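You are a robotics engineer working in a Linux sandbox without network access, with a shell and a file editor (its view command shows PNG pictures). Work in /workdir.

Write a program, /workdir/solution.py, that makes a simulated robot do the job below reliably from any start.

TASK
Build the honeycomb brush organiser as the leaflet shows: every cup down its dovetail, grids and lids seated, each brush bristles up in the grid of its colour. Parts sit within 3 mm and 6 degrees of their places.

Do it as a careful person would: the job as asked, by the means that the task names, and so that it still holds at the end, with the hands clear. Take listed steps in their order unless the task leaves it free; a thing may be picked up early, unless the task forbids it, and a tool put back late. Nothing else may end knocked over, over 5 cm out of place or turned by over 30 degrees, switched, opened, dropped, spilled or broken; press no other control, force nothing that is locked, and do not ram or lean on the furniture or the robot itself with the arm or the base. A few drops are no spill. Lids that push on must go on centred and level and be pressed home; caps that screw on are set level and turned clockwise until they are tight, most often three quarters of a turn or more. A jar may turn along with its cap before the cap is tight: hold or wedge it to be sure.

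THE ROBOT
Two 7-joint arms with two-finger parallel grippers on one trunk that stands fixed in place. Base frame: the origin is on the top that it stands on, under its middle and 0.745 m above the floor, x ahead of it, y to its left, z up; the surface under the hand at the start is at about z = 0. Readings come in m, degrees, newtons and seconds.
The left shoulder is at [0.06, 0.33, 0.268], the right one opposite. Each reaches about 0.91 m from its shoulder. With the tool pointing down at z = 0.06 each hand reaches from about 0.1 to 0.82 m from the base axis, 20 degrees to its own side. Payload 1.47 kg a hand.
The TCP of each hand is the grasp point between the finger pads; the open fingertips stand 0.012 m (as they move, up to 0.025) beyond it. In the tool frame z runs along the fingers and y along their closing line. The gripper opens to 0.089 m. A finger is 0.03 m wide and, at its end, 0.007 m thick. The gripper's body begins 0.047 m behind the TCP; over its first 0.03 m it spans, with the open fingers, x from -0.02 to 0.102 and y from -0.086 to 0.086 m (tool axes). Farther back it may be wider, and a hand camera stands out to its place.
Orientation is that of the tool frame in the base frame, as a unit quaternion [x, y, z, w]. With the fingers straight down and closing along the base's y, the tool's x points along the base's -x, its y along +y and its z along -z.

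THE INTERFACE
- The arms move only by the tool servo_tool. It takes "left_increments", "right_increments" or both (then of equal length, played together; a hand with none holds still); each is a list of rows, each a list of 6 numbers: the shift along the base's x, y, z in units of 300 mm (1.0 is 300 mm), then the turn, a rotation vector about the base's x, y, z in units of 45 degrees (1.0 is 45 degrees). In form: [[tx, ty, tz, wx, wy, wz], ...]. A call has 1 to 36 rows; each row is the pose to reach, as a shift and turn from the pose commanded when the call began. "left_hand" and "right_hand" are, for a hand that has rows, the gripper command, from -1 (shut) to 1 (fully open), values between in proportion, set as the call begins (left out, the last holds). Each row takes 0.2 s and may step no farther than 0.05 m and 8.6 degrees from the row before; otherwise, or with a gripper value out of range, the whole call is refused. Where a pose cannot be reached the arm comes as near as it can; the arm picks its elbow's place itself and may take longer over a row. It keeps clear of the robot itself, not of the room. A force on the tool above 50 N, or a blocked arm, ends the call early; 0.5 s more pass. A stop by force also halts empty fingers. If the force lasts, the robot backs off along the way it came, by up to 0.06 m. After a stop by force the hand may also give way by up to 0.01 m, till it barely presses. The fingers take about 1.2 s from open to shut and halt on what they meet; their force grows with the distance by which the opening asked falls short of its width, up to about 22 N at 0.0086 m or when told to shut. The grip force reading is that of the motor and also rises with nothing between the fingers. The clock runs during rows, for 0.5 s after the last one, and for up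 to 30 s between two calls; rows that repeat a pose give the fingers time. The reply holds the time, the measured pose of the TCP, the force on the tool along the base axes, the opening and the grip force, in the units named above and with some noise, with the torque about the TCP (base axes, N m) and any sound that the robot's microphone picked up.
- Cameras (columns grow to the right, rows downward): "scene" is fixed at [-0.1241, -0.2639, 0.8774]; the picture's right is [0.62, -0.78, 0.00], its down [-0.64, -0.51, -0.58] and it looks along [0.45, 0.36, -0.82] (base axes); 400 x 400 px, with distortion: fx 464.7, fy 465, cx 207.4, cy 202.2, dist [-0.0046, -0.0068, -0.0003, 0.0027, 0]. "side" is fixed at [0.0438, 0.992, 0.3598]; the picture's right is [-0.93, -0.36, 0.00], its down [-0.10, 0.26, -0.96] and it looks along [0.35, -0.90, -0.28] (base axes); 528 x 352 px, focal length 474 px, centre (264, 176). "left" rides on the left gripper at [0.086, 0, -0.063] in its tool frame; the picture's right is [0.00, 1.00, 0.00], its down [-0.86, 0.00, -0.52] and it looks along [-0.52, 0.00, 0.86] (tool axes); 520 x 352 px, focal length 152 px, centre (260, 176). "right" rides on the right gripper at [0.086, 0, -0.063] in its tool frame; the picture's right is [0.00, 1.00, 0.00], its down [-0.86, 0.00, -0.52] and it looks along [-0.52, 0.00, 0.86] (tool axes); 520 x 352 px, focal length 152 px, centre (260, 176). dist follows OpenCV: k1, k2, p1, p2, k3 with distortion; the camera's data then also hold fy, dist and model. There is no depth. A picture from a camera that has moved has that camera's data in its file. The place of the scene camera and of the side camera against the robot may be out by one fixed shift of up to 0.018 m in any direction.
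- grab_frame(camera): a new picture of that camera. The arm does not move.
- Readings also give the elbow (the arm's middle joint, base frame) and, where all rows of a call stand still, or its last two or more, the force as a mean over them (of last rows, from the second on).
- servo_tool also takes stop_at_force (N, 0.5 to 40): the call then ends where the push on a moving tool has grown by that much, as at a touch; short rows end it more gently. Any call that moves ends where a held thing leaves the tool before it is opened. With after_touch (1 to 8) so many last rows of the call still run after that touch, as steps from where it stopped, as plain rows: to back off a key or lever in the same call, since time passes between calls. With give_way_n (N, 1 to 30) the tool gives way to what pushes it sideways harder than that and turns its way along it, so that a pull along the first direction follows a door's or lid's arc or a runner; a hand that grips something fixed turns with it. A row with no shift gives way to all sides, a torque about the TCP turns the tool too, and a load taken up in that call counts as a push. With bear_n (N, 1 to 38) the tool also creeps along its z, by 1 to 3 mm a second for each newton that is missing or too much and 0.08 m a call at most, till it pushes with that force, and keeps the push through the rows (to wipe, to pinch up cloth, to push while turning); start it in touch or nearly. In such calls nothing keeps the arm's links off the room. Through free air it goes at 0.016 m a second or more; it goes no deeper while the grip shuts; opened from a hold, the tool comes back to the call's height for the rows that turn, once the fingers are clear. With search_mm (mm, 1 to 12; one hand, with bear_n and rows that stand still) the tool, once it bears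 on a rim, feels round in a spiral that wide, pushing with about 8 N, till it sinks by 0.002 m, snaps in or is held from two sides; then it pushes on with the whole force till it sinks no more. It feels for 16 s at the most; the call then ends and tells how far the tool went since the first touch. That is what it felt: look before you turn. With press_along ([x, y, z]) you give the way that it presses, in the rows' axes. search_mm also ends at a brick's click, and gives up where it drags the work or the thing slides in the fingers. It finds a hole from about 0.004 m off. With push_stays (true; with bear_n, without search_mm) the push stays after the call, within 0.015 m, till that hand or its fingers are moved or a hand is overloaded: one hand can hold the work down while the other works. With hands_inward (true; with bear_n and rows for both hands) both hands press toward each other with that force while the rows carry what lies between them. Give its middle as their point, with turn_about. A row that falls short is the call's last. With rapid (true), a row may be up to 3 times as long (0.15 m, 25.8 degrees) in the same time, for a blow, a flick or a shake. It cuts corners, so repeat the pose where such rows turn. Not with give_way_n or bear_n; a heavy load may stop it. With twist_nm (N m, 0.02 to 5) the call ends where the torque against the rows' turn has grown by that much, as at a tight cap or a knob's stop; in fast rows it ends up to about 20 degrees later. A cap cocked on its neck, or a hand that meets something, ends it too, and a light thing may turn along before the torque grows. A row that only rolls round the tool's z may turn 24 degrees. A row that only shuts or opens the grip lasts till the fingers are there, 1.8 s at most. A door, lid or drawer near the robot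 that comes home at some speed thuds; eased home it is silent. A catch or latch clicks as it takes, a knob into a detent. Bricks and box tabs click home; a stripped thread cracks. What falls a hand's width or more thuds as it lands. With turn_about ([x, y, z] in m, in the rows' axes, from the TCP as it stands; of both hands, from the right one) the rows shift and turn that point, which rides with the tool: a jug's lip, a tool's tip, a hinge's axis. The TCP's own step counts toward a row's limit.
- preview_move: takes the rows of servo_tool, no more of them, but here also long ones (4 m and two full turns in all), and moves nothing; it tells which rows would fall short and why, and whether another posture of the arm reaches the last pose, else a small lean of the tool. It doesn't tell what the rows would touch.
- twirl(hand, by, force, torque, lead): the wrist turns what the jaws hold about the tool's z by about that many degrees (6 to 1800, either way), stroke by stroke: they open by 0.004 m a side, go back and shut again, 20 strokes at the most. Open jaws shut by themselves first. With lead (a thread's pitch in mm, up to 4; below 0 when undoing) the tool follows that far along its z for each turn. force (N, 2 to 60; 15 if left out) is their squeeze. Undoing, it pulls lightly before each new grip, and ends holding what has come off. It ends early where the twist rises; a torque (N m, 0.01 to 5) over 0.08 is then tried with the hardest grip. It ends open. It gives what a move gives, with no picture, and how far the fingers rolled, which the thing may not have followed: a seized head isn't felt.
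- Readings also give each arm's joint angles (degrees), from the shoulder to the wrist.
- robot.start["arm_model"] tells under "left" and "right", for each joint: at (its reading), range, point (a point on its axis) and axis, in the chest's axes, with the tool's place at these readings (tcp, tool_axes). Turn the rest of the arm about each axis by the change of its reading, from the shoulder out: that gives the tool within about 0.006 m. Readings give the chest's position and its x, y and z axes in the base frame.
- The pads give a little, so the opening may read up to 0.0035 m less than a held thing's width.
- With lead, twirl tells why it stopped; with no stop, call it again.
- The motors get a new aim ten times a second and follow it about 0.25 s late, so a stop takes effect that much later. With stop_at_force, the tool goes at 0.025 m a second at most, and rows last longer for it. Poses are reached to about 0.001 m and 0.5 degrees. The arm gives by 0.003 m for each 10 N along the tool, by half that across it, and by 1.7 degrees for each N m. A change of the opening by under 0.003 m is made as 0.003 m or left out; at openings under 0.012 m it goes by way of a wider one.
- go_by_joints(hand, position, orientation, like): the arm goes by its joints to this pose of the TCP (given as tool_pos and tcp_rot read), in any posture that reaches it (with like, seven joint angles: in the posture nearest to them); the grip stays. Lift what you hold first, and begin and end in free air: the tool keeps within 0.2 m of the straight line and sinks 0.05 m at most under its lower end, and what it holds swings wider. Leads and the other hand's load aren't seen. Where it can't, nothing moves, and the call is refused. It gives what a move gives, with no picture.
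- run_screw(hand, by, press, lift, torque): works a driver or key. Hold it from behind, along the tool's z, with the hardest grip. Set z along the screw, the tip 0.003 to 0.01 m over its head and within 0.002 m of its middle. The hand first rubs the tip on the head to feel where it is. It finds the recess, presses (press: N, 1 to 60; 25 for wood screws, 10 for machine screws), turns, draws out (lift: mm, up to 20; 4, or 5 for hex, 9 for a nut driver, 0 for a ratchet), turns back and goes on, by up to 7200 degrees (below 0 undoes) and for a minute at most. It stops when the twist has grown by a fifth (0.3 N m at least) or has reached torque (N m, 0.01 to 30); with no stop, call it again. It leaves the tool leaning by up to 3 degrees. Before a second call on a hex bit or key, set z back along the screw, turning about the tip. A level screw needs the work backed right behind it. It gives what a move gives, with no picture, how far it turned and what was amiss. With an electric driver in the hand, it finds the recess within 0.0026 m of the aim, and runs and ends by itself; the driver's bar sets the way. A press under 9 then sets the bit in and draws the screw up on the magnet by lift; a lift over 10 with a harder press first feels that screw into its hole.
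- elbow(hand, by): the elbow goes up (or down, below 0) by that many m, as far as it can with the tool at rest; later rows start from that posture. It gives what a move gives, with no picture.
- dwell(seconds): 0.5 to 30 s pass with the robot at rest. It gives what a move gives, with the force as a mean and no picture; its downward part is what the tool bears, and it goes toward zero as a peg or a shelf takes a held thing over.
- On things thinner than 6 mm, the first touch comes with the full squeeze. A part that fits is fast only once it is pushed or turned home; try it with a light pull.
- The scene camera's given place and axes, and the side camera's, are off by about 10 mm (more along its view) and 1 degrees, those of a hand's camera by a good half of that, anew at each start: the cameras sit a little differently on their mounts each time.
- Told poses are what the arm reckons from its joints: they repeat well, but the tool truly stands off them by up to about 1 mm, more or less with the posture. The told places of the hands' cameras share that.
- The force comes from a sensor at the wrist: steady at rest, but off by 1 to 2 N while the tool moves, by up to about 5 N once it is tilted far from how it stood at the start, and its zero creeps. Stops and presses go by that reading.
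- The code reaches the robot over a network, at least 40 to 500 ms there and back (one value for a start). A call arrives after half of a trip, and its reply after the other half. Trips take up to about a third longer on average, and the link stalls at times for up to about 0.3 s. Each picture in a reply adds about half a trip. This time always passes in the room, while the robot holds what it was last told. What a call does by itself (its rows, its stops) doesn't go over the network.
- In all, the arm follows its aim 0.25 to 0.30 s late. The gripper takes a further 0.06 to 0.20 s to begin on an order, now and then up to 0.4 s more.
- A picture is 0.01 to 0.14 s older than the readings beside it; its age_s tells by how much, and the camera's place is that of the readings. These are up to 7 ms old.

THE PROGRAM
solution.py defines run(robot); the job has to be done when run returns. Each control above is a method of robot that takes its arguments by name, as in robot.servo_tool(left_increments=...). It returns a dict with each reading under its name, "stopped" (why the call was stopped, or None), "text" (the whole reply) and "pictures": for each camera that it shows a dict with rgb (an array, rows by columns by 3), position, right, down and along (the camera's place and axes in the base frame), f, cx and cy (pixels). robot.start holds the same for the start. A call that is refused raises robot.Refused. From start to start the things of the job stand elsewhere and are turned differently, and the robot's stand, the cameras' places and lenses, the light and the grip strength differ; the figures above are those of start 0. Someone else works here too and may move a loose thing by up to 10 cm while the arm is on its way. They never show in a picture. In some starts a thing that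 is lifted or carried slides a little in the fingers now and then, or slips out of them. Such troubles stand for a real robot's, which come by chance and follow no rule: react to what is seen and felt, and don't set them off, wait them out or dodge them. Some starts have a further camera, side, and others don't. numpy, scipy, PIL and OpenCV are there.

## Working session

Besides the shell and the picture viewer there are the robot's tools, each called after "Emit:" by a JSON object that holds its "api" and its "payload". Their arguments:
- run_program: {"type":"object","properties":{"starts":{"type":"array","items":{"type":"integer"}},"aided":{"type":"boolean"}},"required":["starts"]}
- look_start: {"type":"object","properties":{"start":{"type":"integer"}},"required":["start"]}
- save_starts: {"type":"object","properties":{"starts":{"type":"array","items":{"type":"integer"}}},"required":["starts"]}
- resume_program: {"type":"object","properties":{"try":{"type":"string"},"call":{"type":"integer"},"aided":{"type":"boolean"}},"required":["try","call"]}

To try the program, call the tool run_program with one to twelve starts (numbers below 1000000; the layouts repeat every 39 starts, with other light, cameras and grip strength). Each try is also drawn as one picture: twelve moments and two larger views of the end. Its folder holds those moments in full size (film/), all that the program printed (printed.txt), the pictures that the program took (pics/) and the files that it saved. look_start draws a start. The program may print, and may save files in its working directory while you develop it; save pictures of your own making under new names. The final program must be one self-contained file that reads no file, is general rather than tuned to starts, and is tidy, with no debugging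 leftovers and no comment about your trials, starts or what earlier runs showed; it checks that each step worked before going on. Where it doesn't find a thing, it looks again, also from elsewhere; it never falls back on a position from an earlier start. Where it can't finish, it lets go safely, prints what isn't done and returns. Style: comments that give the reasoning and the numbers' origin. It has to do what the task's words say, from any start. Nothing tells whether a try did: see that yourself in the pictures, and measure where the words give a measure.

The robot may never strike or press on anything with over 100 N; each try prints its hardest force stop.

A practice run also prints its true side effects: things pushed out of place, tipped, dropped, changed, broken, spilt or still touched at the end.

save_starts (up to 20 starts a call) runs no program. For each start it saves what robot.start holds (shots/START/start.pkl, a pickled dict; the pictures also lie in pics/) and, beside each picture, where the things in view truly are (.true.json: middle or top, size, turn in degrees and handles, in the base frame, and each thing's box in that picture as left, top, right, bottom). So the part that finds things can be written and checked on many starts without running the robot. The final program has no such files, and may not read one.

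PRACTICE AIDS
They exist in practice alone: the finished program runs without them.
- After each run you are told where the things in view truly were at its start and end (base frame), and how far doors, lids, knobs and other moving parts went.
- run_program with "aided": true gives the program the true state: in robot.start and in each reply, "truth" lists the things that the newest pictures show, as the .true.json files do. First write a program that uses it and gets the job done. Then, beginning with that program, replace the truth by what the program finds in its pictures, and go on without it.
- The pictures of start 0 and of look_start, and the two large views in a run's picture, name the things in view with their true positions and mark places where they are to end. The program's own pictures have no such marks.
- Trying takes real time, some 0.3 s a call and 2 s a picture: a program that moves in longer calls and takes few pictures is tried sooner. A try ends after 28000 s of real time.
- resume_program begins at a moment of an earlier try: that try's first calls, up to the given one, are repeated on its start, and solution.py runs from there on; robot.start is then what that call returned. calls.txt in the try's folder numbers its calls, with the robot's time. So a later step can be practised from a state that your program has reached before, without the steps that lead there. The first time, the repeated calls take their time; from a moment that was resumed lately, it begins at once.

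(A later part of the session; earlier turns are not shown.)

```bash
cd /workdir && cat src/h_job.py
```

```text
# ----------------------------------------------------------------------------
# The organiser, as the leaflet shows it.
# ----------------------------------------------------------------------------
class Slot:
    """A place in the organiser, given from the part that carries it. period: the turn after which a part is alike."""

    def __init__(self, kind, base, offset, period):
        self.kind, self.base, self.offset, self.period = kind, base, offset, period
        self.thing = None

    @property
    def pose(self):
        return self.base.thing.pose @ self.offset

    @property
    def depth(self):
        """How far a part goes down from where it would land if it missed."""
        if self.kind in BRUSHES:
            return LID_TOP - self.offset[2, 3]
        return HUB_TOP - PLATE_TOP if self.kind in CUPS else PLUG

    def targets(self):
        """The part's equal poses, each with its cost. The last cup's neighbours leave the fingers no
        room to take it all the way: it is let go with its rail wholly in the dovetail."""
        if self.kind in CUPS:
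            return [(self.pose, 0)] + [(lifted(self.pose, lift), 1 + 100 * lift) for lift in (0.014, 0.017, 0.020)]
        return [(self.pose @ spin(z=turn), 0) for turn in range(0, 360, self.period)]

    def feelers(self, outward, ahead, misses):
        """The offsets at which to try for the opening, given the ways out from the hub and toward the camera."""
        if self.kind in BRUSHES:
            # A hole takes a tip from 3.3 mm off. After a first miss it is better to measure the tip again.
            return [heading(bearing(ahead) + side) * 0.0035 * (k > 0) for k, side in enumerate((0, 0, 180, 90, 270)[:5 if misses else 1])]
        # A cup is not tried farther out, where its rail would pass the slot by.
        sides = (0, 180, 90, 270) if self.kind in CUPS else (0, 0, 120, 240, 60, 180, 300)
        return [heading(bearing(outward) + side) * 0.0018 * (k > 0) for k, side in enumerate(sides)]

    def distance(self, place):
        """How far the middle of a part at place is from where it belongs."""
        middle = UP * SHAPES[self.kind].middle[2]
        return np.linalg.norm(apply(place, middle) - apply(self.pose, middle))

    def settle(self, views, others):
        """Fit a part within the play that it has in this place. From a single start, the fit might
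        take the inner edge of a cup's 2.5 mm wall for the outer."""
        shape, lean = SHAPES[self.kind], 1 if self.kind in BRUSHES else 0.01
        starts = [self.pose @ shift(*aside) for aside in [(0, 0), *polygon(0.002, 4)]]
        fits = [refine(shape, start, views, others, (1, 1, 0.01, lean, lean, 1.5), NARROW) for start in starts]
        fits = [fit for fit in fits if self.distance(fit.pose) < 0.004] or [judge(shape, self.pose, views, others)]
        return max(fits, key=lambda fit: fit.support - 15 * self.distance(fit.pose))    # the nearer, in a near tie

    def seat(self, thing):
        self.thing, thing.slot = thing, self

    def vacate(self):
        self.thing.slot, self.thing = None, None


def leaflet_steps(stand):
    """The leaflet's steps, each a list of slots. Angles are about the hub: 0 is to the right, 90 the back."""
    root = Slot("stand", None, None, 60)
    root.seat(stand)
    cups = {angle: Slot(kind, root, spin(z=angle) @ shift(SEAT_RADIUS, 0, PLATE_TOP) @ spin(z=180), 360)
            for kind, angles in (("tall", (60, 120)), ("medium", (0, 180)), ("low", (240, 300))) for angle in angles}
    covers = [Slot(kind, cups[angle], shift(z=CUP_HEIGHT[cups[angle].kind] - PLUG) @ spin(z=180 - angle), 60 if kind == "lid" else 120)
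              for kind, angle in (("lid", 240), ("lid", 300), ("lid", 0), ("lid", 180), ("black grid", 120), ("purple grid", 60))]
    floor = CUP_FLOOR + PLUG - CUP_HEIGHT["tall"]
    brushes = [Slot(grid.kind.replace("grid", "brush"), grid, pose(heading(hole) * HOLE_RING + UP * floor), 15)
               for grid in covers[4:] for hole in HOLE_ANGLES]
    return [[slot for slot in cups.values() if slot.kind == kind] for kind in CUPS] + [covers, brushes]


def resting_places(thing, spots):
    """Poses, with their costs, in which a part can be put down to be taken anew: upright if the hand
    can manage it, else as near to that as will do, and not turned as it was the last times."""
    if thing.kind in CUPS:      # on its side, it lies on a flat other than the rail's
        ways = [(0, 0, 0)] + [(90, roll, 4) for roll in (60, 120, 180, 240, 300) if tilt_of(thing.pose) > 45]
    elif thing.kind in COVERS:  # from 50 degrees it still drops back onto its plug
        ways = [(0, 0, 0)] + [(tilt, roll, tilt / 15) for tilt in (25, 50) for roll in range(0, 360, 30) if tilt_of(thing.pose) > 60]
    else:
        ways = [(90, roll, 0) for roll in range(0, 360, 15)]
    places = []
    for (rank, spot), (tilt, roll, cost), yaw in itertools.product(enumerate(spots), ways, range(0, 360, 45)):
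        place = pose(spot, rotation((0, 0, yaw)) @ rotation((0, tilt, 0)) @ rotation((0, 0, roll))) @ shift(*-thing.shape.middle)
        cost += 0.3 * rank + 2 * sum(gap_between(place, earlier)[1] < 25 for earlier in thing.rested)
        places.append((lifted(place, -apply(place, thing.shape.skin)[:, 2].min()), cost))
    return places


# ----------------------------------------------------------------------------
# The job.
# ----------------------------------------------------------------------------
TRIES = 9           # for one slot; putting a part down to take it anew counts as one
ROUNDS = 3          # of building and inspecting
TOUCH = 5           # N: well above the 1 to 2 N by which the reading is off in motion


class Job:
    def __init__(self, robot):
        self.arms = [Arm(robot, "left"), Arm(robot, "right")]
        self.world = World()
        self.planner = Planner(self.world, self.arms)
        self.busy = self.arms[1]    # the one arm that is not at rest
        self.steps, self.doubtful = [], []
        self.scans = 0
        self.lost_at = None         # where a part was last known that has gone from there

    # Getting about.
    def use(self, arm):
        if arm is not self.busy:
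            self.travel(self.planner.rests[self.busy])
            self.busy = arm

    def move(self, arm, goal, near):
        """Swing the arm to goal, in a posture near the given one."""
        self.use(arm)
        joints = arm.solve(goal, near)
        stops = arm.allows(joints) and self.planner.route(arm, goal, joints)
        log("travel", arm.name, show(goal), np.round(joints).astype(int).tolist() if stops else None, stops and len(stops)) #DEV
        if not stops:
            raise Unreachable("the %s arm has no clear way to its goal" % arm.name)
        for stop in stops[:-1]:
            arm.swing(arm.forward(stop)[0], stop)
        arm.swing(goal, joints)

    def travel(self, station, goal=None):
        """Go to a station, or to a goal above it; one that proves out of reach is not planned for again."""
        try:
            self.move(station.arm, station.tool if goal is None else goal, station.joints)
        except Unreachable:
            self.planner.refused.append(station)
            raise

    def rise(self, arm, stand_off=0.0):
        """Draw the hand back along its fingers, then lift it above the things."""
        backed = arm.aim @ shift(z=-stand_off)
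        goal = self.planner.above(backed, arm.gap, self.planner.space(arm.held), load_of(arm.held, arm.grasp))
        if stand_off:
            arm.glide(backed, 0.06)
        if gap_between(goal, backed)[0] > 0.002:
            arm.glide(goal, 0.1)

    def peek(self, arm, point, height, back, sides, pitch):
        """A picture from a viewpoint, as a list: empty if the arm cannot get there."""
        station = self.planner.viewpoint(arm, point, height, back, sides, pitch)
        with contextlib.suppress(Unreachable):
            if station:
                self.travel(station)
                return [arm.look()]
        return []

    def look_round(self, arm, point, count=3, back=0.08, pitch=5):
        """Pictures of a point from several sides. The lens is wide: the hand need not come nearer than 0.26 m to its foot."""
        way = (point - arm.shoulder) * (1, 1, 0)
        point = point + unit(way) * max(0, 0.26 - np.linalg.norm(way))
        outward = bearing(way) + 25 * (self.scans % 3)
        sides = np.linspace(-120, 120, count) * (1 if (arm.joints[6] > 0) == (arm.name == "right") else -1)
        return [view for side in sides
                for view in self.peek(arm, point, 0.25, back, outward + side + np.array([0, 25, -25]), pitch)]

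    def look_over(self, arm, point):
        """The same from above and then aslant, which shows heights and how the brushes lean."""
        return self.look_round(arm, point, 3) + self.look_round(arm, point, 4, 0.17, -15)

    def nearer_arm(self, point):
        return self.busy if self.busy.held else self.arms[int(point[1] < -0.05)]

    # Finding things.
    def scan(self, arm):
        """Pictures from 0.3 m up, in a zigzag over the arm's half of the table. Each new scan takes other places."""
        ys = np.arange(0.1, 0.7, 0.08) if arm.name == "left" else np.arange(-0.36, 0.1, 0.08)
        views = []
        for k, y in enumerate(ys + 0.02 * (self.scans // 2)):
            point = np.array([0.25 if (k + self.scans) % 2 else 0.41, y, 0])
            views += self.peek(arm, point, 0.3, 0, bearing(arm.shoulder - point) + np.array([35, -35, 80, -80]), 15)
        return views

    def calibrate(self, arm, middle, views):
        """Take the hub from four sides and slants, and fit the camera's place on the hand to that."""
        outward = bearing(middle - arm.shoulder)
        for side, pitch, back, height in ((120, 10, 0.02, 0.29), (40, -25, 0.07, 0.23), (-40, 0, 0.05, 0.275), (-120, -25, 0.09, 0.23)):
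            side *= 1 if arm.name == "left" else -1
            # Where the robot itself is in the way, the view is turned a little or taken from farther out.
            for aside, turn in itertools.product(((0, 0, 0), (0.05, 0, 0), (0.05, -0.05, 0), (0.1, -0.05, 0)), (0, 30, -30)):
                taken = self.peek(arm, middle + aside, height, back, [outward + side + turn], pitch)
                views += taken
                if taken:
                    break
        fits = [(view, find_stand([view], middle, 0.025)) for view in views
                if view.arm is arm and np.linalg.norm((view.camera[:3, 3] - middle)[:2]) < 0.2]
        sightings = [(view, fit.pose) for view, fit in fits if fit]
        if len(sightings) < 2:
            raise Setback("the %s camera does not see the stand well enough" % arm.name)
        if self.world.stand:
            fit = calibrate(arm, sightings, self.world.stand.pose, 0.7)
        else:
            start = upright(np.median([place[:3, 3] for _, place in sightings], axis=0) * (1, 1, 0), yaw_of(sightings[-1][1]))
            fit = calibrate(arm, sightings, start, 10)
        log("calibrated", arm.name, len(sightings), "%.2f" % fit.support, show(fit.pose), diff(np.eye(4), arm.camera_error)) #DEV
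        if fit.support < 0.45:
            arm.camera_error = np.eye(4)
            raise Setback("the %s camera's views of the stand do not agree" % arm.name)
        return fit.pose

    def survey(self):
        """Find the stand, calibrate both cameras on it, and find the leaflet and the parts."""
        left, right = self.arms
        self.world.things.clear()
        self.world.stand = None
        views = self.scan(left)
        fits = [find_stand([view], view.camera[:3, 3], 0.16) for view in views if view.camera[1, 3] < 0.45]
        fit = max(filter(None, fits), key=lambda fit: fit.support * np.sqrt(fit.seen), default=None)
        if not fit:
            raise Setback("the stand is not in sight")
        place = self.calibrate(left, fit.pose[:3, 3] * (1, 1, 0), views)
        # The stand is alike from six sides. Its back, for the tall cups, is the side away from the robot.
        self.world.stand = self.world.add("stand", like_turn(place, spin(z=-90)))
        views += self.scan(right)
        self.calibrate(right, place[:3, 3], views)
        leaflet = find_leaflet(views)
        if not leaflet:
            raise Setback("the leaflet is not in sight")
        self.world.add("leaflet", leaflet.pose)
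        self.world.note_bare_table(views)
        self.steps = leaflet_steps(self.world.stand)
        self.world.seek(views, CUPS + COVERS)
        self.report() #DEV
        brushes = self.world.of_kind(*BRUSHES)
        if brushes and any(map(self.world.missing, BRUSHES)):     # in their rack they hide each other
            self.search_near(np.mean([brush.middle for brush in brushes], axis=0), ())
        if any(map(self.world.missing, KIT)):
            self.search_table(CUPS + COVERS)

    def report(self): #DEV
        log("world", "; ".join(t.kind + show(t.pose) + (str(t.votes.round().astype(int).tolist()) if t.kind in CUPS else "") for t in self.world.things), "missing", [k for k in KIT if self.world.missing(k)]) #DEV

    def search_table(self, may_lie):
        self.scans += 1
        views = [view for arm in (self.busy, self.planner.other(self.busy)) for view in self.scan(arm)]
        self.world.review(views)
        self.world.seek(views, may_lie)
        self.report() #DEV

    def search_near(self, point, may_lie=KIT):
        """Look for missing parts round a point: someone may have moved one by 0.1 m, or it fell there."""
        views = self.look_round(self.nearer_arm(point), point, 4)
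        self.world.review(views)
        self.world.seek(views, may_lie, np.maximum(point[:2] - 0.15, TABLE[0]), np.minimum(point[:2] + 0.15, TABLE[1]))
        self.report() #DEV

    def lose(self, thing, why):
        self.world.things.remove(thing)
        self.lost_at = thing.middle
        raise Setback("the %s %s" % (thing.kind, why))

    def sight(self, arm, thing):
        """Settle a loose part's pose in a new picture."""
        view, others, before = arm.look(), self.world.bodies(thing), thing.pose
        slack = (2, 2, 1, 1.5, 1.5, 0.01) if thing.kind in BRUSHES else (3, 3, 2, 3, 3, 4)
        fit = refine(fitting_shape(thing.kind), thing.pose, [view], others, slack)
        log("sight", thing.kind, "%.2f %d" % (fit.support, fit.seen), "like %.2f" % likeness(thing.kind, fit.pose, [view], others), diff(before, fit.pose)) #DEV
        if fit.support < REFUTED:
            self.lose(thing, "is not where it was")
        thing.pose = fit.pose
        if thing.kind in CUPS:
            thing.weigh([view], others)
            log("rail", thing.votes.round().astype(int).tolist()) #DEV
        if gap_between(before, thing.pose)[1] > 20:
            raise Setback("the %s is turned otherwise than it seemed" % thing.kind)

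    def study(self, cup):
        """Make sure of a cup's rail and mouth: look along one that lies, and from all round if doubt remains."""
        arm, others = self.nearer_arm(cup.middle), self.world.bodies(cup)
< truncated lines 276-406 >
..._at(self, arm, slot):
        """Measure the held part and its place in one picture, so that the camera's errors cancel."""
        view = arm.look()
        sure = self.sight_held(arm, view)
        self.follow_stand(arm, view)
        base = slot.base.thing
        if base is not self.world.stand:
            fit = slot.base.settle([view], self.world.bodies(base))
            log("base %.2f %d" % (fit.support, fit.seen), diff(base.pose, fit.pose), truly(Thing(base.kind, fit.pose))) #DEV
            if fit.support > PLAUSIBLE and fit.seen > 15:
                base.pose = fit.pose
        return sure

    def insert(self, slot, k, station, misses):
        arm = station.arm
        thing, space = arm.held, self.planner.space(arm.held)
        lift = slot.targets()[k][0][2, 3] - slot.pose[2, 3]

        def over(height, out=0.0):
            """The tool's pose with the part at height above its seat, and that far out from the hub."""
            outward = unit((slot.pose - self.world.stand.pose)[:3, 3] * (1, 1, 0))
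            return pose(UP * (height - lift) + outward * out) @ slot.targets()[k][0] @ arm.grasp.tool

        self.travel(station, self.planner.above(station.tool, arm.gap, space, load_of(thing, arm.grasp)))
        if not (self.aim_at(arm, slot) or self.show_held(arm) or thing.kind in BRUSHES):
            raise Setback("the %s does not show in the fingers as it should" % thing.kind)
        station.check(over(lift))
        # Wait just above what borders on the way down; a cover, higher, so as not to hide its cup.
        wait = space.top(slot.pose[:3, 3], 0.009 if slot.kind in BRUSHES else 0.036) + 0.007 - slot.pose[2, 3]
        wait = max(wait, 0.042 * (slot.kind in COVERS))
        # A neighbour may lean 3 mm into the way. So cups and covers come down farther out, and move in at the last.
        out = 0.006 * (slot.kind not in BRUSHES)
        if not arm.can_follow([over(wait, out), over(lift)]):
            self.planner.refused.append(station)
            raise Unreachable("the %s hand cannot get down to the stand" % arm.name)
        for _ in range(3):
            arm.glide(over(wait, out), 0.08)
            self.aim_at(arm, slot)
            station.check(over(lift))
            distance, angle = gap_between(arm.tool, over(wait, out))
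            if distance < 0.002 and angle < 1.5:
                break
        entry = slot.depth + 0.006
        if arm.probe(over(entry, out), TOUCH) > 0.004:
            raise Setback("something is in the way of the %s" % thing.kind)
        for aside in slot.feelers(unit((over(0, 1) - over(0))[:3, 3]), arm.aim[:3, 0], misses):
            arm.settle(pose(aside) @ over(entry))
            log("entry", np.round(aside * 1000, 1), diff(over(entry), arm.tool), arm.force) #DEV
            if (self.lower_brush if slot.kind in BRUSHES else self.push_home)(arm, slot, over(lift)):
                break
            arm.glide(lifted(arm.aim, over(entry)[2, 3] - arm.aim[2, 3]))
        else:
            raise Setback("the %s does not find its way in" % thing.kind)
        self.let_go(arm)
        view = arm.look()
        self.follow_stand(arm, view)
        # Taking a part out again is the greater risk, so one picture alone does not condemn it.
        if not (self.is_seated(thing, slot, [view]) or self.is_seated(thing, slot, self.look_over(arm, thing.middle))):
            thing.votes[:], self.lost_at = 0, thing.middle
            raise Setback("the %s is not seated" % thing.kind)
        slot.seat(thing)

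    def push_home(self, arm, slot, seat):
        """Lower a cup or cover until it bears, with the tool about at seat. False if it does not enter."""
        def short():
            return arm.tool[2, 3] - seat[2, 3]

        def height():
            return (arm.tool @ inverse(arm.grasp.tool))[2, 3] - slot.pose[2, 3]

        def guided():
            """A cup with its whole rail in the dovetail slides home by itself, however it binds in the hand."""
            return slot.kind in CUPS and height() < HUB_TOP - PLATE_TOP - RAIL_TOP + 0.003

        def lower(force, **options):
            arm.probe(lifted(arm.aim, seat[2, 3] - beyond - arm.aim[2, 3]), force, **options)
            log("lower", force, diff(seat, arm.tool), arm.force) #DEV

        # One camera judges heights to 3 mm. So aim that far past the seat, unless the part is to be let go above it.
        beyond = 0.003 * (height() - short() < 0.005)
        lower(TOUCH)
        if height() > slot.depth - 0.003:
            lower(2 * TOUCH)        # enough for a chamfer to push a cup along its play
        if height() > slot.depth - 0.003:
            return False
        # What has entered and rubs is pushed harder, the hand yielding sideways so that it does not bind.
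        if short() > 0.0015 or slot.kind in COVERS:
            lower(12, give_way_n=2)
        if short() > 0.003 and not guided():
            lower(25, give_way_n=2)
        if short() > 0.0045 and not guided() or np.linalg.norm((arm.tool - seat)[:2, 3]) > 0.004:
            raise Setback("the %s does not go down into its place" % slot.kind)
        return True

    def lower_brush(self, arm, slot, seat):
        """Lower a brush onto the cup's floor. False if it lands on the grid instead."""
        def lower(height, *touch, **options):
            arm.probe(lifted(arm.aim, seat[2, 3] + height - arm.aim[2, 3]), *touch, **options)
            log("lower", touch, diff(seat, arm.tool), arm.force) #DEV
            return arm.tool[2, 3] - seat[2, 3] - height < 0.004

        # A stop takes 0.25 s. At 8 mm a second the push stays so light that the brush does not pivot in the fingers.
        if not lower(slot.depth - 0.009, 3, 0.008):
            return False
        if not (lower(0.003, TOUCH) or lower(0.003, 2 * TOUCH, give_way_n=1.5)):
            raise Setback("the %s does not go down into its place" % slot.kind)
        lower(-0.002, 2.5, 0.005)       # a brush that drops the last millimetre may come to lean
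        return True

    def is_seated(self, thing, slot, views):
        """Measure a part against its place. Once in, its fit holds it within 1.5 mm, and the pictures add up to 2.5 mm."""
        others, brush = self.world.bodies(thing), thing.kind in BRUSHES
        # It lies anywhere between where it was let go and its seat.
        fall = thing.pose[2, 3] - slot.pose[2, 3]
        free = max((refine(thing.shape, lifted(thing.pose, -drop), views, others, (2, 2, 3, 3, 3, 0.01 if brush else 3))
                    for drop in np.linspace(fall, 0, int(abs(fall) / 0.004) + 1)), key=lambda fit: fit.support)
        home = slot.settle(views, others)
        angle = tilt_of(free.pose) if brush else gap_between(like_turn(free.pose, slot.pose, slot.period), slot.pose)[1]
        near = slot.distance(free.pose) < 0.004 and angle < 5
        middle = shift(*thing.shape.middle * UP) #DEV
        log("seated?", thing.kind, "%.2f %d" % (free.support, free.seen), diff(slot.pose @ middle, like_turn(free.pose, slot.pose, slot.period) @ middle), "home %.2f" % home.support, diff(slot.pose @ middle, home.pose @ middle)) #DEV
        # A fit that strays counts only if it is clearly the better. Thin brushes, which hide each other, bear least.
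        seated = max(home.support, free.support) > PLAUSIBLE - 0.1 * brush and (near or home.support > free.support - 0.06)
        if seated and thing.kind in CUPS:   # it has to be mouth up, and a rail that shows on an outer side is not in the dovetail
            rail = sum(rail_votes(thing.kind, home.pose, view, others) for view in views)
            mouth = sum(mouth_vote(thing.kind, home.pose, view, others) for view in views)
            log("rail after", rail.round().astype(int).tolist(), "mouth %.0f" % mouth) #DEV
            seated = rail[2:5].max() < SURE and mouth > -SURE / 2
        if seated or free.support > PLAUSIBLE:
            thing.pose = (home if seated else free).pose
        return seated

    # The order of work.
    def in_the_way(self, slot):
        """Loose parts that lie in a slot or over it."""
        reach = 0.012 if slot.kind in BRUSHES else 0.036
        return [thing for thing in self.world.loose() if thing is not self.busy.held
                and np.hypot(*(thing.skin - slot.pose[:3, 3]).T[:2]).min() < reach]

    def fetch(self, slot):
        """Take a part for the slot; failing that, one that has to be put elsewhere first."""
        if self.lost_at is not None:
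            point, self.lost_at = self.lost_at, None
            self.search_near(point)
        for thing in self.in_the_way(slot):     # one that slipped, or was doubted, may be in its place after all
            if thing.kind == slot.kind and self.is_seated(thing, slot, self.look_over(self.arms[0], thing.middle)):
                return slot.seat(thing)
        if not self.world.loose(slot.kind):
            self.search_table([slot.kind])
        parts, blockers = self.world.loose(slot.kind), self.in_the_way(slot)
        if not parts:
            raise Setback("no %s is in sight" % slot.kind)
        for cup in parts if slot.kind in CUPS else ():
            self.study(cup)
        way = self.planner.transfer([part for part in parts if set(blockers) <= {part}], slot.targets(), self.busy)
        for thing in blockers + parts:
            way = way or self.way_to_rest(thing, slot)
        for thing in [] if way else blockers + parts:
            push = (lies(thing.pose) or thing.kind not in BRUSHES) and self.planner.shove(thing)
            if push:
                log("SHOVE", thing.kind, show(thing.pose), show(push[0].tool), push[1]) #DEV
                self.shove(thing, *push)
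        for thing in self.world.loose(*CUPS, *COVERS):      # a neighbour may be what leaves no room
            if thing not in parts and min(np.linalg.norm(thing.middle - part.middle) for part in parts) < 0.1:
                way = way or self.way_to_rest(thing, slot)
        if not way:
            self.search_near(parts[0].middle)
            raise Setback("no grasp fits a %s" % slot.kind)
        thing, grasp, station, _, end = way
        log("PICK", thing.kind, show(thing.pose), station.arm.name, "grasp", show(grasp.tool @ spin(x=180)), "cost %.1f %.1f %.1f" % (grasp.cost, station.cost, end.cost), "F" * int(station.joints[5] < 0), "to", show(end.tool @ inverse(grasp.tool))) #DEV
        self.pick(thing, grasp, station)

    def deliver(self, slot, misses):
        """Fit the held part. Where that is not on, or has failed again and again, put it down to take it anew."""
        arm = self.busy
        way = (arm.held.kind == slot.kind and misses < 4 and not self.in_the_way(slot)
               and self.planner.transfer([arm.held], slot.targets(), arm))
        if way:
            self.insert(slot, way[3], way[4], misses)
        else:
            self.put_down(arm, slot)

    def recover(self):
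        """After a setback: learn whether the hand still holds its part, and lift it clear."""
        arm = self.busy
        if arm.held:
            arm.set_gap(0)
            if arm.gap < 0.004:
                self.world.things.remove(arm.held)
                self.lost_at, arm.held = arm.tool[:3, 3], None
                print("The part has slipped out of the fingers.")
        self.rise(arm)

    def attempt(self, step):
        try:
            step()
            return True
        except (Setback, ValueError) as setback:    # a fit that has nothing to go by fails with the latter
            print("Setback: %s." % setback)
            if isinstance(setback, ValueError): print("CRASH", _tb.format_exc()) #DEV
            self.count = getattr(self, "count", 0) + 1 #DEV
            if self.count > 14: raise SystemError("dev abort") #DEV
        try:
            self.recover()
        except Setback as setback:
            print("Setback: %s." % setback)
        return False

    def fill(self, slot):
        misses = 0
        for _ in range(TRIES):
            if slot.thing or not slot.base.thing:
                return
            if not self.busy.held:
                misses = 0
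                self.attempt(lambda: self.fetch(slot))
            if self.busy.held:
                misses += not self.attempt(lambda: self.deliver(slot, misses))

    def slots(self):
        return [slot for step in self.steps for slot in step]

    def inspect(self):
        """Look the organiser over from all round, and take up again what is out of its place."""
        middle = self.world.stand.pose[:3, 3]
        views = self.look_over(self.arms[0], middle)
        if not (self.world.track_stand(views) or self.world.track_stand(views, search_round=True)):
            raise Setback("the stand is not where it was")
        self.doubtful = []
        for slot in reversed(self.slots()):
            thing = slot.thing
            if (thing and judge(thing.shape, thing.pose, views, self.world.bodies(thing)).seen > 25
                    and not self.is_seated(thing, slot, views)):
                if any(other.thing and other.base is slot for other in self.slots()):
                    self.doubtful.append(slot)      # it carries others, which sit well
                else:
                    slot.vacate()
                    thing.votes[:], self.lost_at = 0, middle

    def empty_hand(self):
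        """Put down what is held; failing a good spot, right where the hand is, by touch."""
        arm = self.busy
        for _ in range(2):
            if arm.held:
                self.attempt(lambda: self.put_down(arm))
        if arm.held:
            arm.probe(lifted(arm.aim, -lowest(arm.aim, arm.gap, load_of(arm.held, arm.grasp))), 3)
            self.let_go(arm)

    def work(self):
        for self.scans in range(3):
            if self.attempt(self.survey):
                break
        for _ in range(ROUNDS if self.steps else 0):
            for step in self.steps:
                for slot in self.planner.order([slot for slot in step if slot.base.thing and not slot.thing]):
                    self.fill(slot)
            self.attempt(self.empty_hand)
            self.attempt(self.inspect)
            if all(slot.thing for slot in self.slots()):
                break

    def finish(self):
        self.attempt(self.recover)
        self.attempt(self.empty_hand)
        self.attempt(lambda: self.travel(self.planner.rests[self.busy]))
        undone = [slot.kind for slot in self.slots() if not slot.thing or slot in self.doubtful]
        if not self.steps:
            print("Not done: nothing is built, as the stand or the leaflet was not found.")
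        elif undone:
            print("Not done: these parts are not in their places: %s." % ", ".join(undone))
        else:
            print("Done: all 18 parts are in their places.")


def run(robot):
    job = Job(robot)
    global JOB; JOB = job #DEV
    try:
        job.work()
    finally:
        job.count = -9 #DEV
        job.finish()
```

```bash
cd /workdir && sed -n 272,410p src/h_job.py
```

```text
    def study(self, cup):
        """Make sure of a cup's rail and mouth: look along one that lies, and from all round if doubt remains."""
        arm, others = self.nearer_arm(cup.middle), self.world.bodies(cup)
        for end in (0, 180) if lies(cup.pose) else ():
            sides = bearing(cup.pose[:3, 2]) % 180 + end + np.array([0, 20, -20, 40, -40])
            cup.weigh(self.peek(arm, cup.middle, 0.2, 0.19, sides, -15), others)
            log("ends", show(cup.pose), cup.votes.round().astype(int).tolist()) #DEV
        if cup.in_doubt:
            cup.weigh(self.look_round(arm, cup.middle), others)
            log("more rail", cup.votes.round().astype(int).tolist()) #DEV

    def follow_stand(self, arm, view):
        if not self.world.track_stand([view]):
            self.rise(arm)
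            self.world.track_stand(self.look_round(arm, self.world.stand.pose[:3, 3]), search_round=True)
            raise Setback("the stand is not where it was")

    def sight_held(self, arm, view):
        """Measure how the part sits in the fingers. Tells whether that is sure; a brush's tip has to be where expected."""
        thing, grasp = arm.held, arm.grasp
        if arm.gap < grasp.width - 0.005:
            raise Setback("the fingers have closed further")
        before = view.tool @ inverse(grasp.taken) #DEV
        if thing.kind in BRUSHES:
            thing.pose, tip = fit_held_brush(thing.shape, view, grasp.tool)
            sure = tip is not None and abs(tip) < 0.002
        else:
            # Each fit starts anew from how the part was taken, so that the pictures' errors do not add up.
            fit, slid = fit_held(thing.shape, view, grasp.taken, 5 if thing.kind in COVERS else 0.7)
            thing.pose, sure = fit.pose, fit.support > REFUTED
            if slid:
                grasp.taken = inverse(fit.pose) @ view.tool
                log("slid") #DEV
        log("held", thing.kind, diff(inverse(view.tool) @ before, inverse(view.tool) @ thing.pose), truly(thing)) #DEV
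        grasp.tool = inverse(thing.pose) @ view.tool
        return sure

    def show_held(self, arm):
        """Hold the part at other places until it stands out against what lies behind it. Tells whether it did."""
        start, joints, sure = arm.aim, arm.joints, False
        aside = np.cross(UP, start[:3, 0])
        for rise, across in ((0.04, 0), (0.02, 0.05), (0.02, -0.05), (0.08, 0), (0.06, 0.1), (0.06, -0.1)):
            with contextlib.suppress(Unreachable):
                if not sure:
                    self.move(arm, pose(UP * rise + unit(aside) * across) @ start, joints)
                    sure = self.sight_held(arm, arm.look())
        self.move(arm, start, joints)
        return sure

    # Taking and leaving parts.
    def pick(self, thing, grasp, station):
        arm = station.arm

        def backed():
            return thing.pose @ grasp.tool @ shift(z=-grasp.stand_off)

        self.travel(station, self.planner.above(lifted(backed(), 0.04), grasp.opening, self.planner.space()))
        arm.set_gap(grasp.opening)
        self.sight(arm, thing)
        if not arm.can_follow([backed(), thing.pose @ grasp.tool]):
            self.planner.refused.append(station)
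            raise Unreachable("the %s hand cannot get down to the %s" % (arm.name, thing.kind))
        arm.glide(backed(), 0.1)
        self.sight(arm, thing)
        if gap_between(arm.tool, backed())[0] > 0.0015:
            arm.glide(backed())
        left = arm.probe(thing.pose @ grasp.tool, TOUCH)
        log("down", diff(thing.pose @ grasp.tool, arm.tool), arm.force) #DEV
        if left > 0.003:
            self.rise(arm, grasp.stand_off)
            self.lose(thing, "or something beside it stopped the fingers")
        arm.set_gap(0)
        log("grip %.4f" % arm.gap, arm.force) #DEV
        if not -0.0045 < arm.gap - grasp.width < 0.003:     # the pads give by up to 3.5 mm
            arm.set_gap(grasp.opening)
            self.rise(arm, grasp.stand_off)
            self.lose(thing, "is not between the fingers")
        # The jaws centre the part, whatever the pictures said.
        held = inverse(arm.tool) @ thing.pose
        held[1, 3] = inverse(grasp.tool)[1, 3]
        held[:3, :3] = grasp.tool[:3, :3].T
        arm.held, arm.grasp = thing, copy.copy(grasp)
        arm.grasp.tool = arm.grasp.taken = inverse(held)
        self.rise(arm)

    def let_go(self, arm):
        thing, grasp = arm.held, arm.grasp
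        thing.pose = arm.tool @ inverse(grasp.tool)
        arm.held = None
        arm.set_gap(grasp.width + RELEASE)
        self.rise(arm, grasp.stand_off)
        return thing

    def way_to_rest(self, thing, slot):
        """The way to a free spot of the table: if it can be had, to one from which the part can be taken
        on to its slot; else to one at which it can be stood up; else to any."""
        places = resting_places(thing, self.world.free_spots(thing))
        goals = [([place for place in places if tilt_of(place[0]) < 1][:16], False)]
        if slot and slot.kind == thing.kind:
            goals.insert(0, (slot.targets(), True))
        for targets, firm in goals:
            holds = self.planner.holds(thing, targets, firm)
            way = holds and self.planner.transfer([thing], places, self.busy, False, holds)
            if way:
                return way
        return self.planner.transfer([thing], places, self.busy, False)

    def shove(self, thing, station, push):
        arm = station.arm
        self.travel(station, self.planner.above(station.tool, 0, self.planner.space()))
        arm.set_gap(0)
        if arm.probe(station.tool, 3) < 0.003:
            arm.probe(pose(push) @ station.tool, 3)
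        self.rise(arm)
        self.lose(thing, "had to be pushed into the open")

    def put_down(self, arm, slot=None):
        thing, way = arm.held, self.way_to_rest(arm.held, slot)
        if not way:
            raise Setback("there is no spot to put the %s down" % thing.kind)
        _, grasp, _, _, station = way
        place = station.tool @ inverse(grasp.tool)
        log("put down", thing.kind, show(place)) #DEV
        self.travel(station, self.planner.above(station.tool, arm.gap, self.planner.space(thing), load_of(thing, grasp)))
        sure = self.sight_held(arm, arm.look())
        station.check(place @ grasp.tool)
        if sure:
            arm.glide(lifted(place @ grasp.tool, 0.025), 0.1)
        arm.probe(lifted(place @ grasp.tool, -0.001), 3)
        self.let_go(arm)
        thing.rested.append(place)
        self.sight(arm, thing)

    def aim_at(self, arm, slot):
        """Measure the held part and its place in one picture, so that the camera's errors cancel."""
        view = arm.look()
        sure = self.sight_held(arm, view)
        self.follow_stand(arm, view)
```

```bash
cd /workdir && cat src/g_planner.py
```

```text
# ----------------------------------------------------------------------------
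# Ways to hold a part.
# ----------------------------------------------------------------------------
RELEASE = 0.006     # the jaws open by this much to let go


class Grasp:
    """The tool's pose in a part's frame, and the width that the jaws hold.

    spare is the room on each side as they come down, stand_off the way back along the fingers
    until they are clear of the part, and cost how much less the grasp is liked than the best.
    A grasp across corners lets the part turn: it will do to set a part up, but not to fit it.
    """

    def __init__(self, tool, width, spare, stand_off, cost, firm=True):
        self.tool, self.width, self.stand_off, self.cost, self.firm = tool, width, stand_off, cost, firm
        self.opening = width + 2 * spare


def fingertips_at(place, side, pitch, width, across=0.0, beyond=0.0):
    """The tool with the middle of its fingertips at place, then shifted along its own x and z."""
    return hand_pose(place, side, pitch) @ shift(across, 0, beyond - fingertip(width))


def cup_grasps(kind):
    """From outside at the rim. The slanting ones, and those across corners, are for a cup that has fallen;
    one that lies in a tight place is taken round its middle, or by no more than half of two flats."""
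    pitches = (0, 15, -15, 30, -30, 45, -45, 60, -60, 90, -90, 120, -120, 135, -135)
    for side, pitch, shallow in itertools.product(range(0, 360, 30), pitches, (False, True)):
        corners, steep = side % 60 == 0, abs(pitch) <= 30
        if corners and (abs(pitch) < 30 or shallow):
            continue
        width = 2 * FLAT / (np.cos(np.pi / 6) if corners else 1)
        depth, slant = 0.011 if shallow and steep else 0.022, abs(heading(pitch)[1])
        height = np.interp(abs(pitch), (60, 120), (CUP_HEIGHT[kind] - depth, depth))
        if shallow and not steep:
            tool = fingertips_at(UP * height, side, pitch, width)
        else:
            # A finger is as wide as a flat, so on the flats beside the rail it has to keep 4 mm back from the hub.
            back = heading(side) * 0.004 * np.sign(heading(side)[0].round(1)) * (not corners)
            tool = fingertips_at(UP * height - back, side, pitch, width, beyond=0.012 * slant)
        # With the camera on the rail's side, one picture shows both the rail and its slot.
        cost = abs(pitch) / 90 + 2 * corners + 0.3 * shallow + 0.3 * (heading(side)[0] < 0.5)
        yield Grasp(tool, width, 0.004 if shallow and not steep else 0.007, depth + 0.014 + 0.03 * slant, cost, not corners)


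def cover_grasps(kind):
    """By the knob, the pads 2 mm above the plate; one that lies on its back, by the plate's edges."""
    for side in range(0, 360, 30):
        width = 2 * KNOB_RADIUS[kind]
        for pitch in (0, 15, -15):
            height = LID_TOP + 0.002 + 0.015 * abs(heading(pitch)[1])
            yield Grasp(fingertips_at(UP * height, side, pitch, width), width, 0.008, 0.03, abs(pitch) / 30)
        width = 2 * FLAT / (np.cos(np.pi / 6) if side % 60 == 0 else 1)
        for pitch in (75, -75, 90, -90, 105, -105, 120, -120):
            yield Grasp(fingertips_at(UP * 0.008, side, pitch, width, beyond=0.006), width, 0.008, 0.045, 2)


def brush_grasps(kind):
    """By the ferrule, with a corner of the slanting pads: they pass under the bristles, and
    the camera, level with the grip, sees the whole handle and the hole that it is to enter."""
    width = FERRULE_WIDTH
    # Pitch, the corner's height, how far it reaches past the axis, and cost. The third way clears a grid's
    # knob, and the fourth the table beside a brush that lies.
    ways = (-35, 0.118, 0.008, 0), (-45, 0.122, 0.008, 0.3), (-32, 0.125, 0.006, 0.7), (-60, 0.125, 0.004, 1.5)
    for side, (pitch, height, past, cost) in itertools.product(range(0, 360, 15), ways):
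        tool = fingertips_at(UP * height - heading(side) * past, side, pitch, width, across=0.015)
        yield Grasp(tool, width, 0.007, 0.04, cost)


def box_distance(points, boxes):
    outside = np.maximum(np.maximum(boxes[:, 0] - points[:, None], points[:, None] - boxes[:, 1]), 0)
    return np.sqrt((outside * outside).sum(axis=2).min(initial=1))


def clears_part(grasp, kind):
    """Whether the hand, opened a little, is clear of the very part that it is to hold."""
    return box_distance(apply(inverse(grasp.tool), SHAPES[kind].skin), hand_boxes(grasp.width + RELEASE)) > 0.0005


GRASPS = {kind: [grasp for grasp in make(kind) if clears_part(grasp, kind)]
          for kinds, make in ((CUPS, cup_grasps), (COVERS, cover_grasps), (BRUSHES, brush_grasps)) for kind in kinds}


# ----------------------------------------------------------------------------
# Planning: which arm, which grasp, which posture and which way.
# ----------------------------------------------------------------------------
LINK_RADIUS = 0.055
STEEPEST = 66       # degrees by which the tool may lean: beyond that the hand's body meets the table
SHOVE = 0.035       # room for an open finger and a lean
MAST = np.linspace((0, 0, 0), (0, 0, 0.6), 16)      # the scene camera's, between the shoulders
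MAST_BRACKET = prism_shape(rectangle(-0.1, 0.105, -0.045, 0.045), 0, 0.125)


def lowest(tool, gap, load=()):
    """The height of the lowest point of the hand and of its load (points in the tool frame)."""
    boxes = hand_boxes(gap)
    own = (boxes.mean(axis=1) @ tool[2, :3] - (boxes[:, 1] - boxes[:, 0]) / 2 @ np.abs(tool[2, :3])).min()
    return tool[2, 3] + (np.reshape(load, (-1, 3)) @ tool[2, :3]).min(initial=own)


def load_of(thing, grasp):
    return apply(inverse(grasp.tool), thing.shape.skin[::3]) if thing else np.zeros((0, 3))


def lean_of(tool):
    return 180 - tilt_of(tool)


def detours(arm, goal, joints):
    """Postures that may serve as stops between the arm's present one and joints."""
    for (tool, near), rise in itertools.product(((arm.tool, arm.joints), (goal, joints)), (0.05, 0.11)):
        yield arm.solve(lifted(tool, rise), near)
    for share in (0, 0.25, 0.5, 0.75, 1):
        posture = arm.joints + (joints - arm.joints) * share
        for lean, turn in itertools.product((0, -12, -30), (0, 25, -25, 50, -50)):
            yield posture + (turn, lean, 0, 0, 0, 0, 0)
        for lean, bend in ((-10, 115), (-25, 135), (-35, 120)):     # drawn in, the tool pointing down
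            yield np.array([posture[0], lean, 0, bend, 0, 180 - lean - bend, posture[6]])


class Space:
    """The room that some things leave free."""

    def __init__(self, things):
        clouds = [apply(thing.pose, thing.shape.skin) for thing in things]
        self.cloud = np.vstack([MAST_BRACKET.skin, *clouds]).astype(np.float32)
        self.parts = np.vstack([np.zeros((1, 3)), *(c for c, thing in zip(clouds, things) if thing.kind != "leaflet")])
        self.tree = spatial.cKDTree(self.cloud, balanced_tree=False)

    def round_hand(self, tool, gap, most):
        boxes, points = np.float32(hand_boxes(gap)), apply(np.float32(inverse(tool)), self.cloud)
        boxes[0, 0, 1] = boxes[1, 0, 1]     # nothing else is to come between the jaws either
        near = (points > boxes.min(axis=(0, 1)) - most) & (points < boxes.max(axis=(0, 1)) + most)
        return min(most, box_distance(points[near.all(axis=1)], boxes))

    def round_points(self, points, most):
        return self.tree.query(points, distance_upper_bound=most)[0].min(initial=most)

    def top(self, point, radius):
        """The height of what stands within radius of a plumb line through point."""
        return self.parts[np.hypot(*(self.parts - point).T[:2]) < radius, 2].max(initial=0)


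class Station:
    """An arm at a place of work: the tool's pose and the joints there."""

    def __init__(self, arm, tool, joints, cost):
        self.arm, self.tool, self.joints, self.cost = arm, tool, joints, cost

    def check(self, tool):
        """A pose worked out from newer pictures has to be near the one for which there is known to be room."""
        distance, angle = gap_between(tool, self.tool)
        if distance > 0.008 or angle > 8:
            raise Setback("the part or its place has shifted")


class Planner:
    def __init__(self, world, arms):
        self.world, self.arms = world, arms
        self.refused = []       # stations that the robot turned down
        self.rests = {}
        for arm in arms:
            # At rest an arm points out to its own side, so that its elbow does not lean over the work.
            outward = 72 * np.sign(arm.shoulder[1])
            tool = hand_pose(arm.shoulder * (1, 1, 0) + heading(outward) * 0.47 + UP * 0.3, outward)
            self.rests[arm] = Station(arm, tool, next(arm.postures(tool)), 0)
        self.rest_links = {arm: np.vstack(arm.links(rest.joints)[1:]) for arm, rest in self.rests.items()}

    @property
    def ceiling(self):
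        """How high a thing may stand that has not been seen."""
        return BOARD_TOP + (BRUSH_LENGTH if any(map(self.world.missing, BRUSHES)) else CUP_HEIGHT["tall"] + 0.005)

    def other(self, arm):
        return self.arms[1 - self.arms.index(arm)]

    def space(self, *but):
        return Space([thing for thing in self.world.things if thing not in but])

    def body_slack(self, arm, joints, gap, space):
        """By how much a posture is clear of the robot itself, of the room and of the things."""
        tool, upper, fore = arm.links(joints)
        back, boxes, other = inverse(tool), hand_boxes(gap), self.rest_links[self.other(arm)]
        links = np.vstack([upper[8:], fore])
        x, _, z = np.vstack([links, apply(tool, [(0, 0, -0.15), (0, 0, -0.03), (0.06, 0, -0.07)])]).T + LINK_RADIUS
        return min(box_distance(apply(back, upper), boxes) - 0.068,     # what the robot allows to its own links
                   box_distance(apply(back, other), boxes) - 0.15,      # and to the other arm's
                   box_distance(apply(back, MAST), boxes) - 0.06,
                   spatial.distance.cdist(links, other).min() - 0.19,
                   spatial.distance.cdist(links, MAST).min() - 0.06 - LINK_RADIUS,
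                   space.round_points(links, 0.1) - 0.02 - LINK_RADIUS,
                   links[:, 2].min() - 0.03 - LINK_RADIUS,
                   # The wall behind the table is at x = 0.73; from z = 0.5 up, a lamp stands out to x = 0.575.
                   (0.7 - x).min(), np.maximum(0.56 - x, 0.485 - z).min())

    def above(self, tool, gap, space, load=()):
        """The tool raised until hand and load are 25 mm above all that stands near."""
        top = max(self.ceiling, space.top(tool[:3, 3], 0.16))
        return lifted(tool, max(0, top + 0.025 - lowest(tool, gap, load)))

    def reach(self, arm, poses, gap, space, over=False):
        """A station at the first of the poses, from which the arm reaches the others too."""
        for joints in arm.postures(poses[0], over):
            if any(bad.arm is arm and np.abs(bad.joints - joints).max() < 8 for bad in self.refused):
                continue
            chain = (arm.solve(goal, joints) for goal in poses)
            if all(arm.allows(link) and link[3] > 42 and self.body_slack(arm, link, gap, space) > 0 for link in chain):
                return Station(arm, poses[0], joints, abs(joints[2]) / 80 + max(0, joints[3] - 165) / 15)
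        return None

    def station(self, arm, thing, place, grasp, gap, space, over=False):
        """How an arm can take a thing at place, or let go of it there, with its jaws at gap; or None."""
        tool = place @ grasp.tool
        backed = tool @ shift(z=-grasp.stand_off)
        # A grip is never quite as planned, so less is asked once the part is held.
        if lowest(tool, grasp.width) < np.clip(apply(place, thing.shape.skin)[:, 2].min(), 0, BOARD_TOP) - 0.002 * bool(arm.held):
            return None
        room = 0.007
        for step in [tool, between(tool, backed, 0.5), backed, lifted(tool, 0.02), lifted(tool, 0.05), lifted(backed, 0.04)]:
            room = space.round_hand(step, gap, room)
            if room < (0.0004 if arm.held else 0.0012):
                return None
        highest = self.above(tool, gap, space, load_of(thing, grasp))
        found = self.reach(arm, [tool, backed, highest, self.above(lifted(backed, 0.04), gap, space)], gap, space, over)
        if found:
            found.cost += (0.007 - room) / 0.006
        return found

    def stations(self):
        """The same as a function that remembers its answers: many grasps of a symmetric part come to one."""
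        spaces, known = {}, {}

        def station(arm, thing, place, grasp, gap, over):
            tool = place @ grasp.tool
            key = arm, over, round(gap, 4), np.round(tool + 0.0, 4).tobytes()
            if key not in known and lean_of(tool) < STEEPEST:
                spaces[thing] = spaces.get(thing) or self.space(thing)
                known[key] = self.station(arm, thing, place, grasp, gap, spaces[thing], over)
            return known.get(key)
        return station

    def holds(self, thing, targets, firm):
        """The ways (arm, grasp, wrist turned over) to leave a part at one of the targets."""
        station = self.stations()
        return [(arm, grasp, over) for arm, grasp, over in itertools.product(self.arms, GRASPS[thing.kind], (False, True))
                if (grasp.firm or not firm) and any(
                    station(arm, thing, place, grasp, grasp.width + RELEASE, over) for place, _ in targets)]

    def transfer(self, things, targets, busy, firm=True, next_holds=None):
        """The best way to bring one of the things to one of the targets, as (thing, grasp, station to take
        it, target's index, station to leave it); or None. busy is the arm that is not at rest.

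        targets are (pose, cost). If the arm holds the thing already, only the second half is planned.
        The robot does not turn a loaded wrist over, so both stations have it the same way round.
        With next_holds, only targets count at which the thing can be taken again in one of these.
        """
        options = []
        for thing in things:
            held = busy.held is thing
            for grasp, arm in itertools.product([busy.grasp] if held else GRASPS[thing.kind], [busy] if held else self.arms):
                start = thing.pose @ grasp.tool
                usable = (held or lean_of(start) < STEEPEST) and (grasp.firm or not firm)
                for k, (target, cost) in enumerate(targets if usable else ()):
                    end = target @ grasp.tool
                    if lean_of(end) < STEEPEST:
                        # The wrist's roll and the distance stand in for the time that the way takes.
                        rolls = [wrap(bearing(tool[:3, 0]) - bearing(tool[:3, 3] - arm.shoulder)) for tool in (start, end)]
                        cost += (grasp.cost + (lean_of(start) + lean_of(end)) / 120 + 0.7 * (arm is not busy)
                                 + abs(rolls[0] - rolls[1]) / 600 + max(np.abs(rolls)) / 900
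                                 + max(0.5, np.linalg.norm(start[:2, 3] - arm.shoulder[:2])))
                        options += [(cost + 2.4 * over, arm, thing, grasp, k, over)
                                    for over in ([arm.turned_over] if held else (False, True))]
        station, found = self.stations(), []

        def leads_on(thing, place):
            return any(station(arm, thing, place, grasp, grasp.opening, over) for arm, grasp, over in next_holds)

        for cost, arm, thing, grasp, k, over in sorted(options, key=lambda option: option[0]):
            # Stations only add to the cost, so those that come later can gain little.
            if found and cost > min(found, key=lambda way: way[0])[0] - 0.15 - 0.02 * len(found):
                break
            start = busy.held is thing or station(arm, thing, thing.pose, grasp, grasp.opening, over)
            end = start and station(arm, thing, targets[k][0], grasp, grasp.width + RELEASE, over)
            if end and (not next_holds or leads_on(thing, targets[k][0])):
                start = end if busy.held is thing else start
                found.append((cost + start.cost + end.cost, thing, grasp, start, k, end))
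        return min(found, key=lambda way: way[0])[1:] if found else None

    def shove(self, thing):
        """A way to push a part into the open with the shut fingers, as (station behind it, shift); or None."""
        skin, alone, others, found = thing.skin, Space([thing]), self.space(thing), []
        bottom, top = skin[:, 2].min(), skin[:, 2].max()
        for way in range(0, 360, 30):
            push = heading(way) * SHOVE
            rooms = [others.round_points(skin + push * share, 0.04) for share in (0, 0.25, 0.5, 0.75, 1, 1.5)]
            if min(rooms) < min(rooms[0] - 0.001, 0.004) or rooms[-1] < 0.01:
                continue
            # Low down is best, lest it tip. Where it lies against something, the tips get behind it only near its top.
            for rise, side, lean in itertools.product((0.004, 0.02, 0.038), (90, -90), (0, 20, -20)):
                tips = pose(thing.middle * (1, 1, 0) + UP * (bottom + rise), rotation(heading(way + 90) * lean))
                tools = (pose(-heading(way) * back) @ tips @ fingertips_at((0, 0, 0), way + side, 0, 0)
                         for back in np.arange(0.006, 0.1, 0.002) if bottom + rise < top - 0.005)
                tool = next((tool for tool in tools if alone.round_hand(tool, 0, 0.003) > 0.002), None)
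                if tool is None:
                    continue
                path = [tool, pose(push / 2) @ tool, pose(push) @ tool, lifted(tool, 0.03), self.above(tool, 0, others)]
                if all(others.round_hand(step, 0, 0.003) > 0.002 for step in path) and alone.round_hand(path[3], 0, 0.003) > 0.002:
                    stations = filter(None, (self.reach(arm, path, 0, others) for arm in self.arms))
                    found += [(at.cost + 10 * rise + abs(lean) / 100 - 50 * rooms[4], at, push) for at in stations]
        return min(found, key=lambda way: way[0])[1:] if found else None

    def viewpoint(self, arm, point, height, back, sides, pitch):
        """The quickest easy station with the camera at height, and back from point toward one of the sides."""
        space, found = self.space(arm.held), []
        for side in sides:
            tool = hand_pose((0, 0, 0), side, pitch)
            tool[:3, 3] = point * np.array([1, 1, 0]) + heading(side) * back + UP * height - tool[:3, :3] @ MOUNT[:3, 3]
            tool = self.above(tool, arm.gap, space, load_of(arm.held, arm.grasp))
            if space.round_hand(tool, arm.gap, 0.03) > 0.02:    # the leaflet stands higher than the hand rises
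                found.append(self.reach(arm, [tool], arm.gap, space))
        found = [at for at in found if at and at.cost < 0.8]
        return min(found, key=lambda at: 3 * at.cost + np.abs(at.joints - arm.joints).max() / 90, default=None)

    def route(self, arm, goal, joints):
        """Postures on the way to goal, such that even swings from one to the next keep clear; or None."""
        space, load = self.space(arm.held), load_of(arm.held, arm.grasp)

        def slack(posture):
            """What is to spare: for the hand, for its load, for the load beside the arm's own foot, and so on."""
            tool, upper, _ = arm.links(posture)
            carried = apply(tool, load)
            return np.array([space.round_hand(tool, arm.gap, 0.02) - 0.02, space.round_points(carried, 0.02) - 0.02,
                             spatial.distance.cdist(carried, np.vstack([upper, MAST])).min(initial=1) - 0.03 - LINK_RADIUS,
                             lowest(tool, arm.gap, load) - self.ceiling - 0.01, self.body_slack(arm, posture, arm.gap, space)])

        def is_clear(a, b):
            count = int(np.abs((b - a) * (1, 1, 1, 1, 0.6, 0.6, 0.3)).max() / 3) + 2    # steps of about 25 mm
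            return all(all(slack(a + (b - a) * ((k * 0.618) % 1)) > needed) for k in range(1, count + 1))

        def legs(a, b):
            """The robot makes a swing as asked only if the tool neither strays far nor sinks on it, nor
            tips a load. It does not find a posture again in which the wrist is straight."""
            tools = np.array([arm.forward(posture)[0] for posture in np.linspace(a, b, 9)])
            places, leans = tools[:, :3, 3], [lean_of(tool) for tool in tools]
            strays = np.linalg.norm(places - np.linspace(places[0], places[-1], 9), axis=1).max()
            tips = arm.held and max(leans) > max(leans[0], leans[-1]) + 5
            if strays < 0.15 and places[:, 2].min() > places[[0, -1], 2].min() - 0.035 and not tips:
                return [b]
            middle = max((a + (b - a) * share for share in (0.5, 0.4, 0.6, 0.3, 0.7)), key=lambda stop: min(abs(stop[5]), 9))
            return legs(a, middle) + legs(middle, b)

        # The way may be as tight as its ends are, so long as the goal itself touches nothing.
        if slack(joints)[:3].min() < -0.018:
            return None
        needed = np.min([np.zeros(5), slack(arm.joints), slack(joints)], axis=0) - 0.004
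        if is_clear(arm.joints, joints):
            return legs(arm.joints, joints)
        stops = [stop for stop in detours(arm, goal, joints) if arm.allows(stop) and abs(stop[5]) > 9 and all(slack(stop) > needed)]
        stops = np.array([arm.joints, joints, *stops])
        # Take the shortest chain of stops, and strike out its first swing that is not clear, until all are.
        lengths = spatial.distance.cdist(stops, stops, "chebyshev") + spatial.distance.cdist(stops, stops) / 2 + 30
        cleared = {}
        while len(cleared) < 600:
            toward = csgraph.dijkstra(lengths, indices=1, return_predecessors=True)[1]
            if toward[0] < 0:
                break
            way, here = [], 0
            while here != 1:
                swing = here, toward[here]
                if swing not in cleared:
                    cleared[swing] = is_clear(*stops[list(swing)])
                if not cleared[swing]:
                    lengths[swing] = lengths[swing[::-1]] = 0
                    break
                way, here = way + legs(*stops[list(swing)]), swing[1]
            else:
                return way
        return None

    def order(self, slots):
        """Put in order slots that may be filled in any: last the easiest to reach with all others filled."""
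        filled, order = {slot: Thing(slot.kind, slot.pose) for slot in slots}, []

        def effort(slot):
            thing, best = filled[slot], np.inf
            space = Space(self.world.built() + self.world.of_kind("leaflet") + [t for t in filled.values() if t is not thing])
            targets = slot.targets()[:1 + (slot.kind in CUPS)]
            for over, (place, cost), arm, grasp in itertools.product((False, True), targets, self.arms, GRASPS[slot.kind]):
                cost += grasp.cost + 0.7 * (arm.name == "right") + 1.2 * over
                if cost < best - 0.3 and grasp.firm and lean_of(place @ grasp.tool) < 50:
                    station = self.station(arm, thing, place, grasp, grasp.width + RELEASE, space, over)
                    best = min(best, cost + station.cost if station else np.inf)
            return best

        while len(filled) > 1:
            # The brushes' colours take turns: in their rack, those of one colour box in one of the other.
            kinds = [slot.kind for slot in filled]
            due = [slot for slot in filled if slot.kind not in BRUSHES or 2 * kinds.count(slot.kind) >= len(kinds)]
            order.insert(0, min(due, key=effort))
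            del filled[order[0]]
        return [*filled, *order]
```

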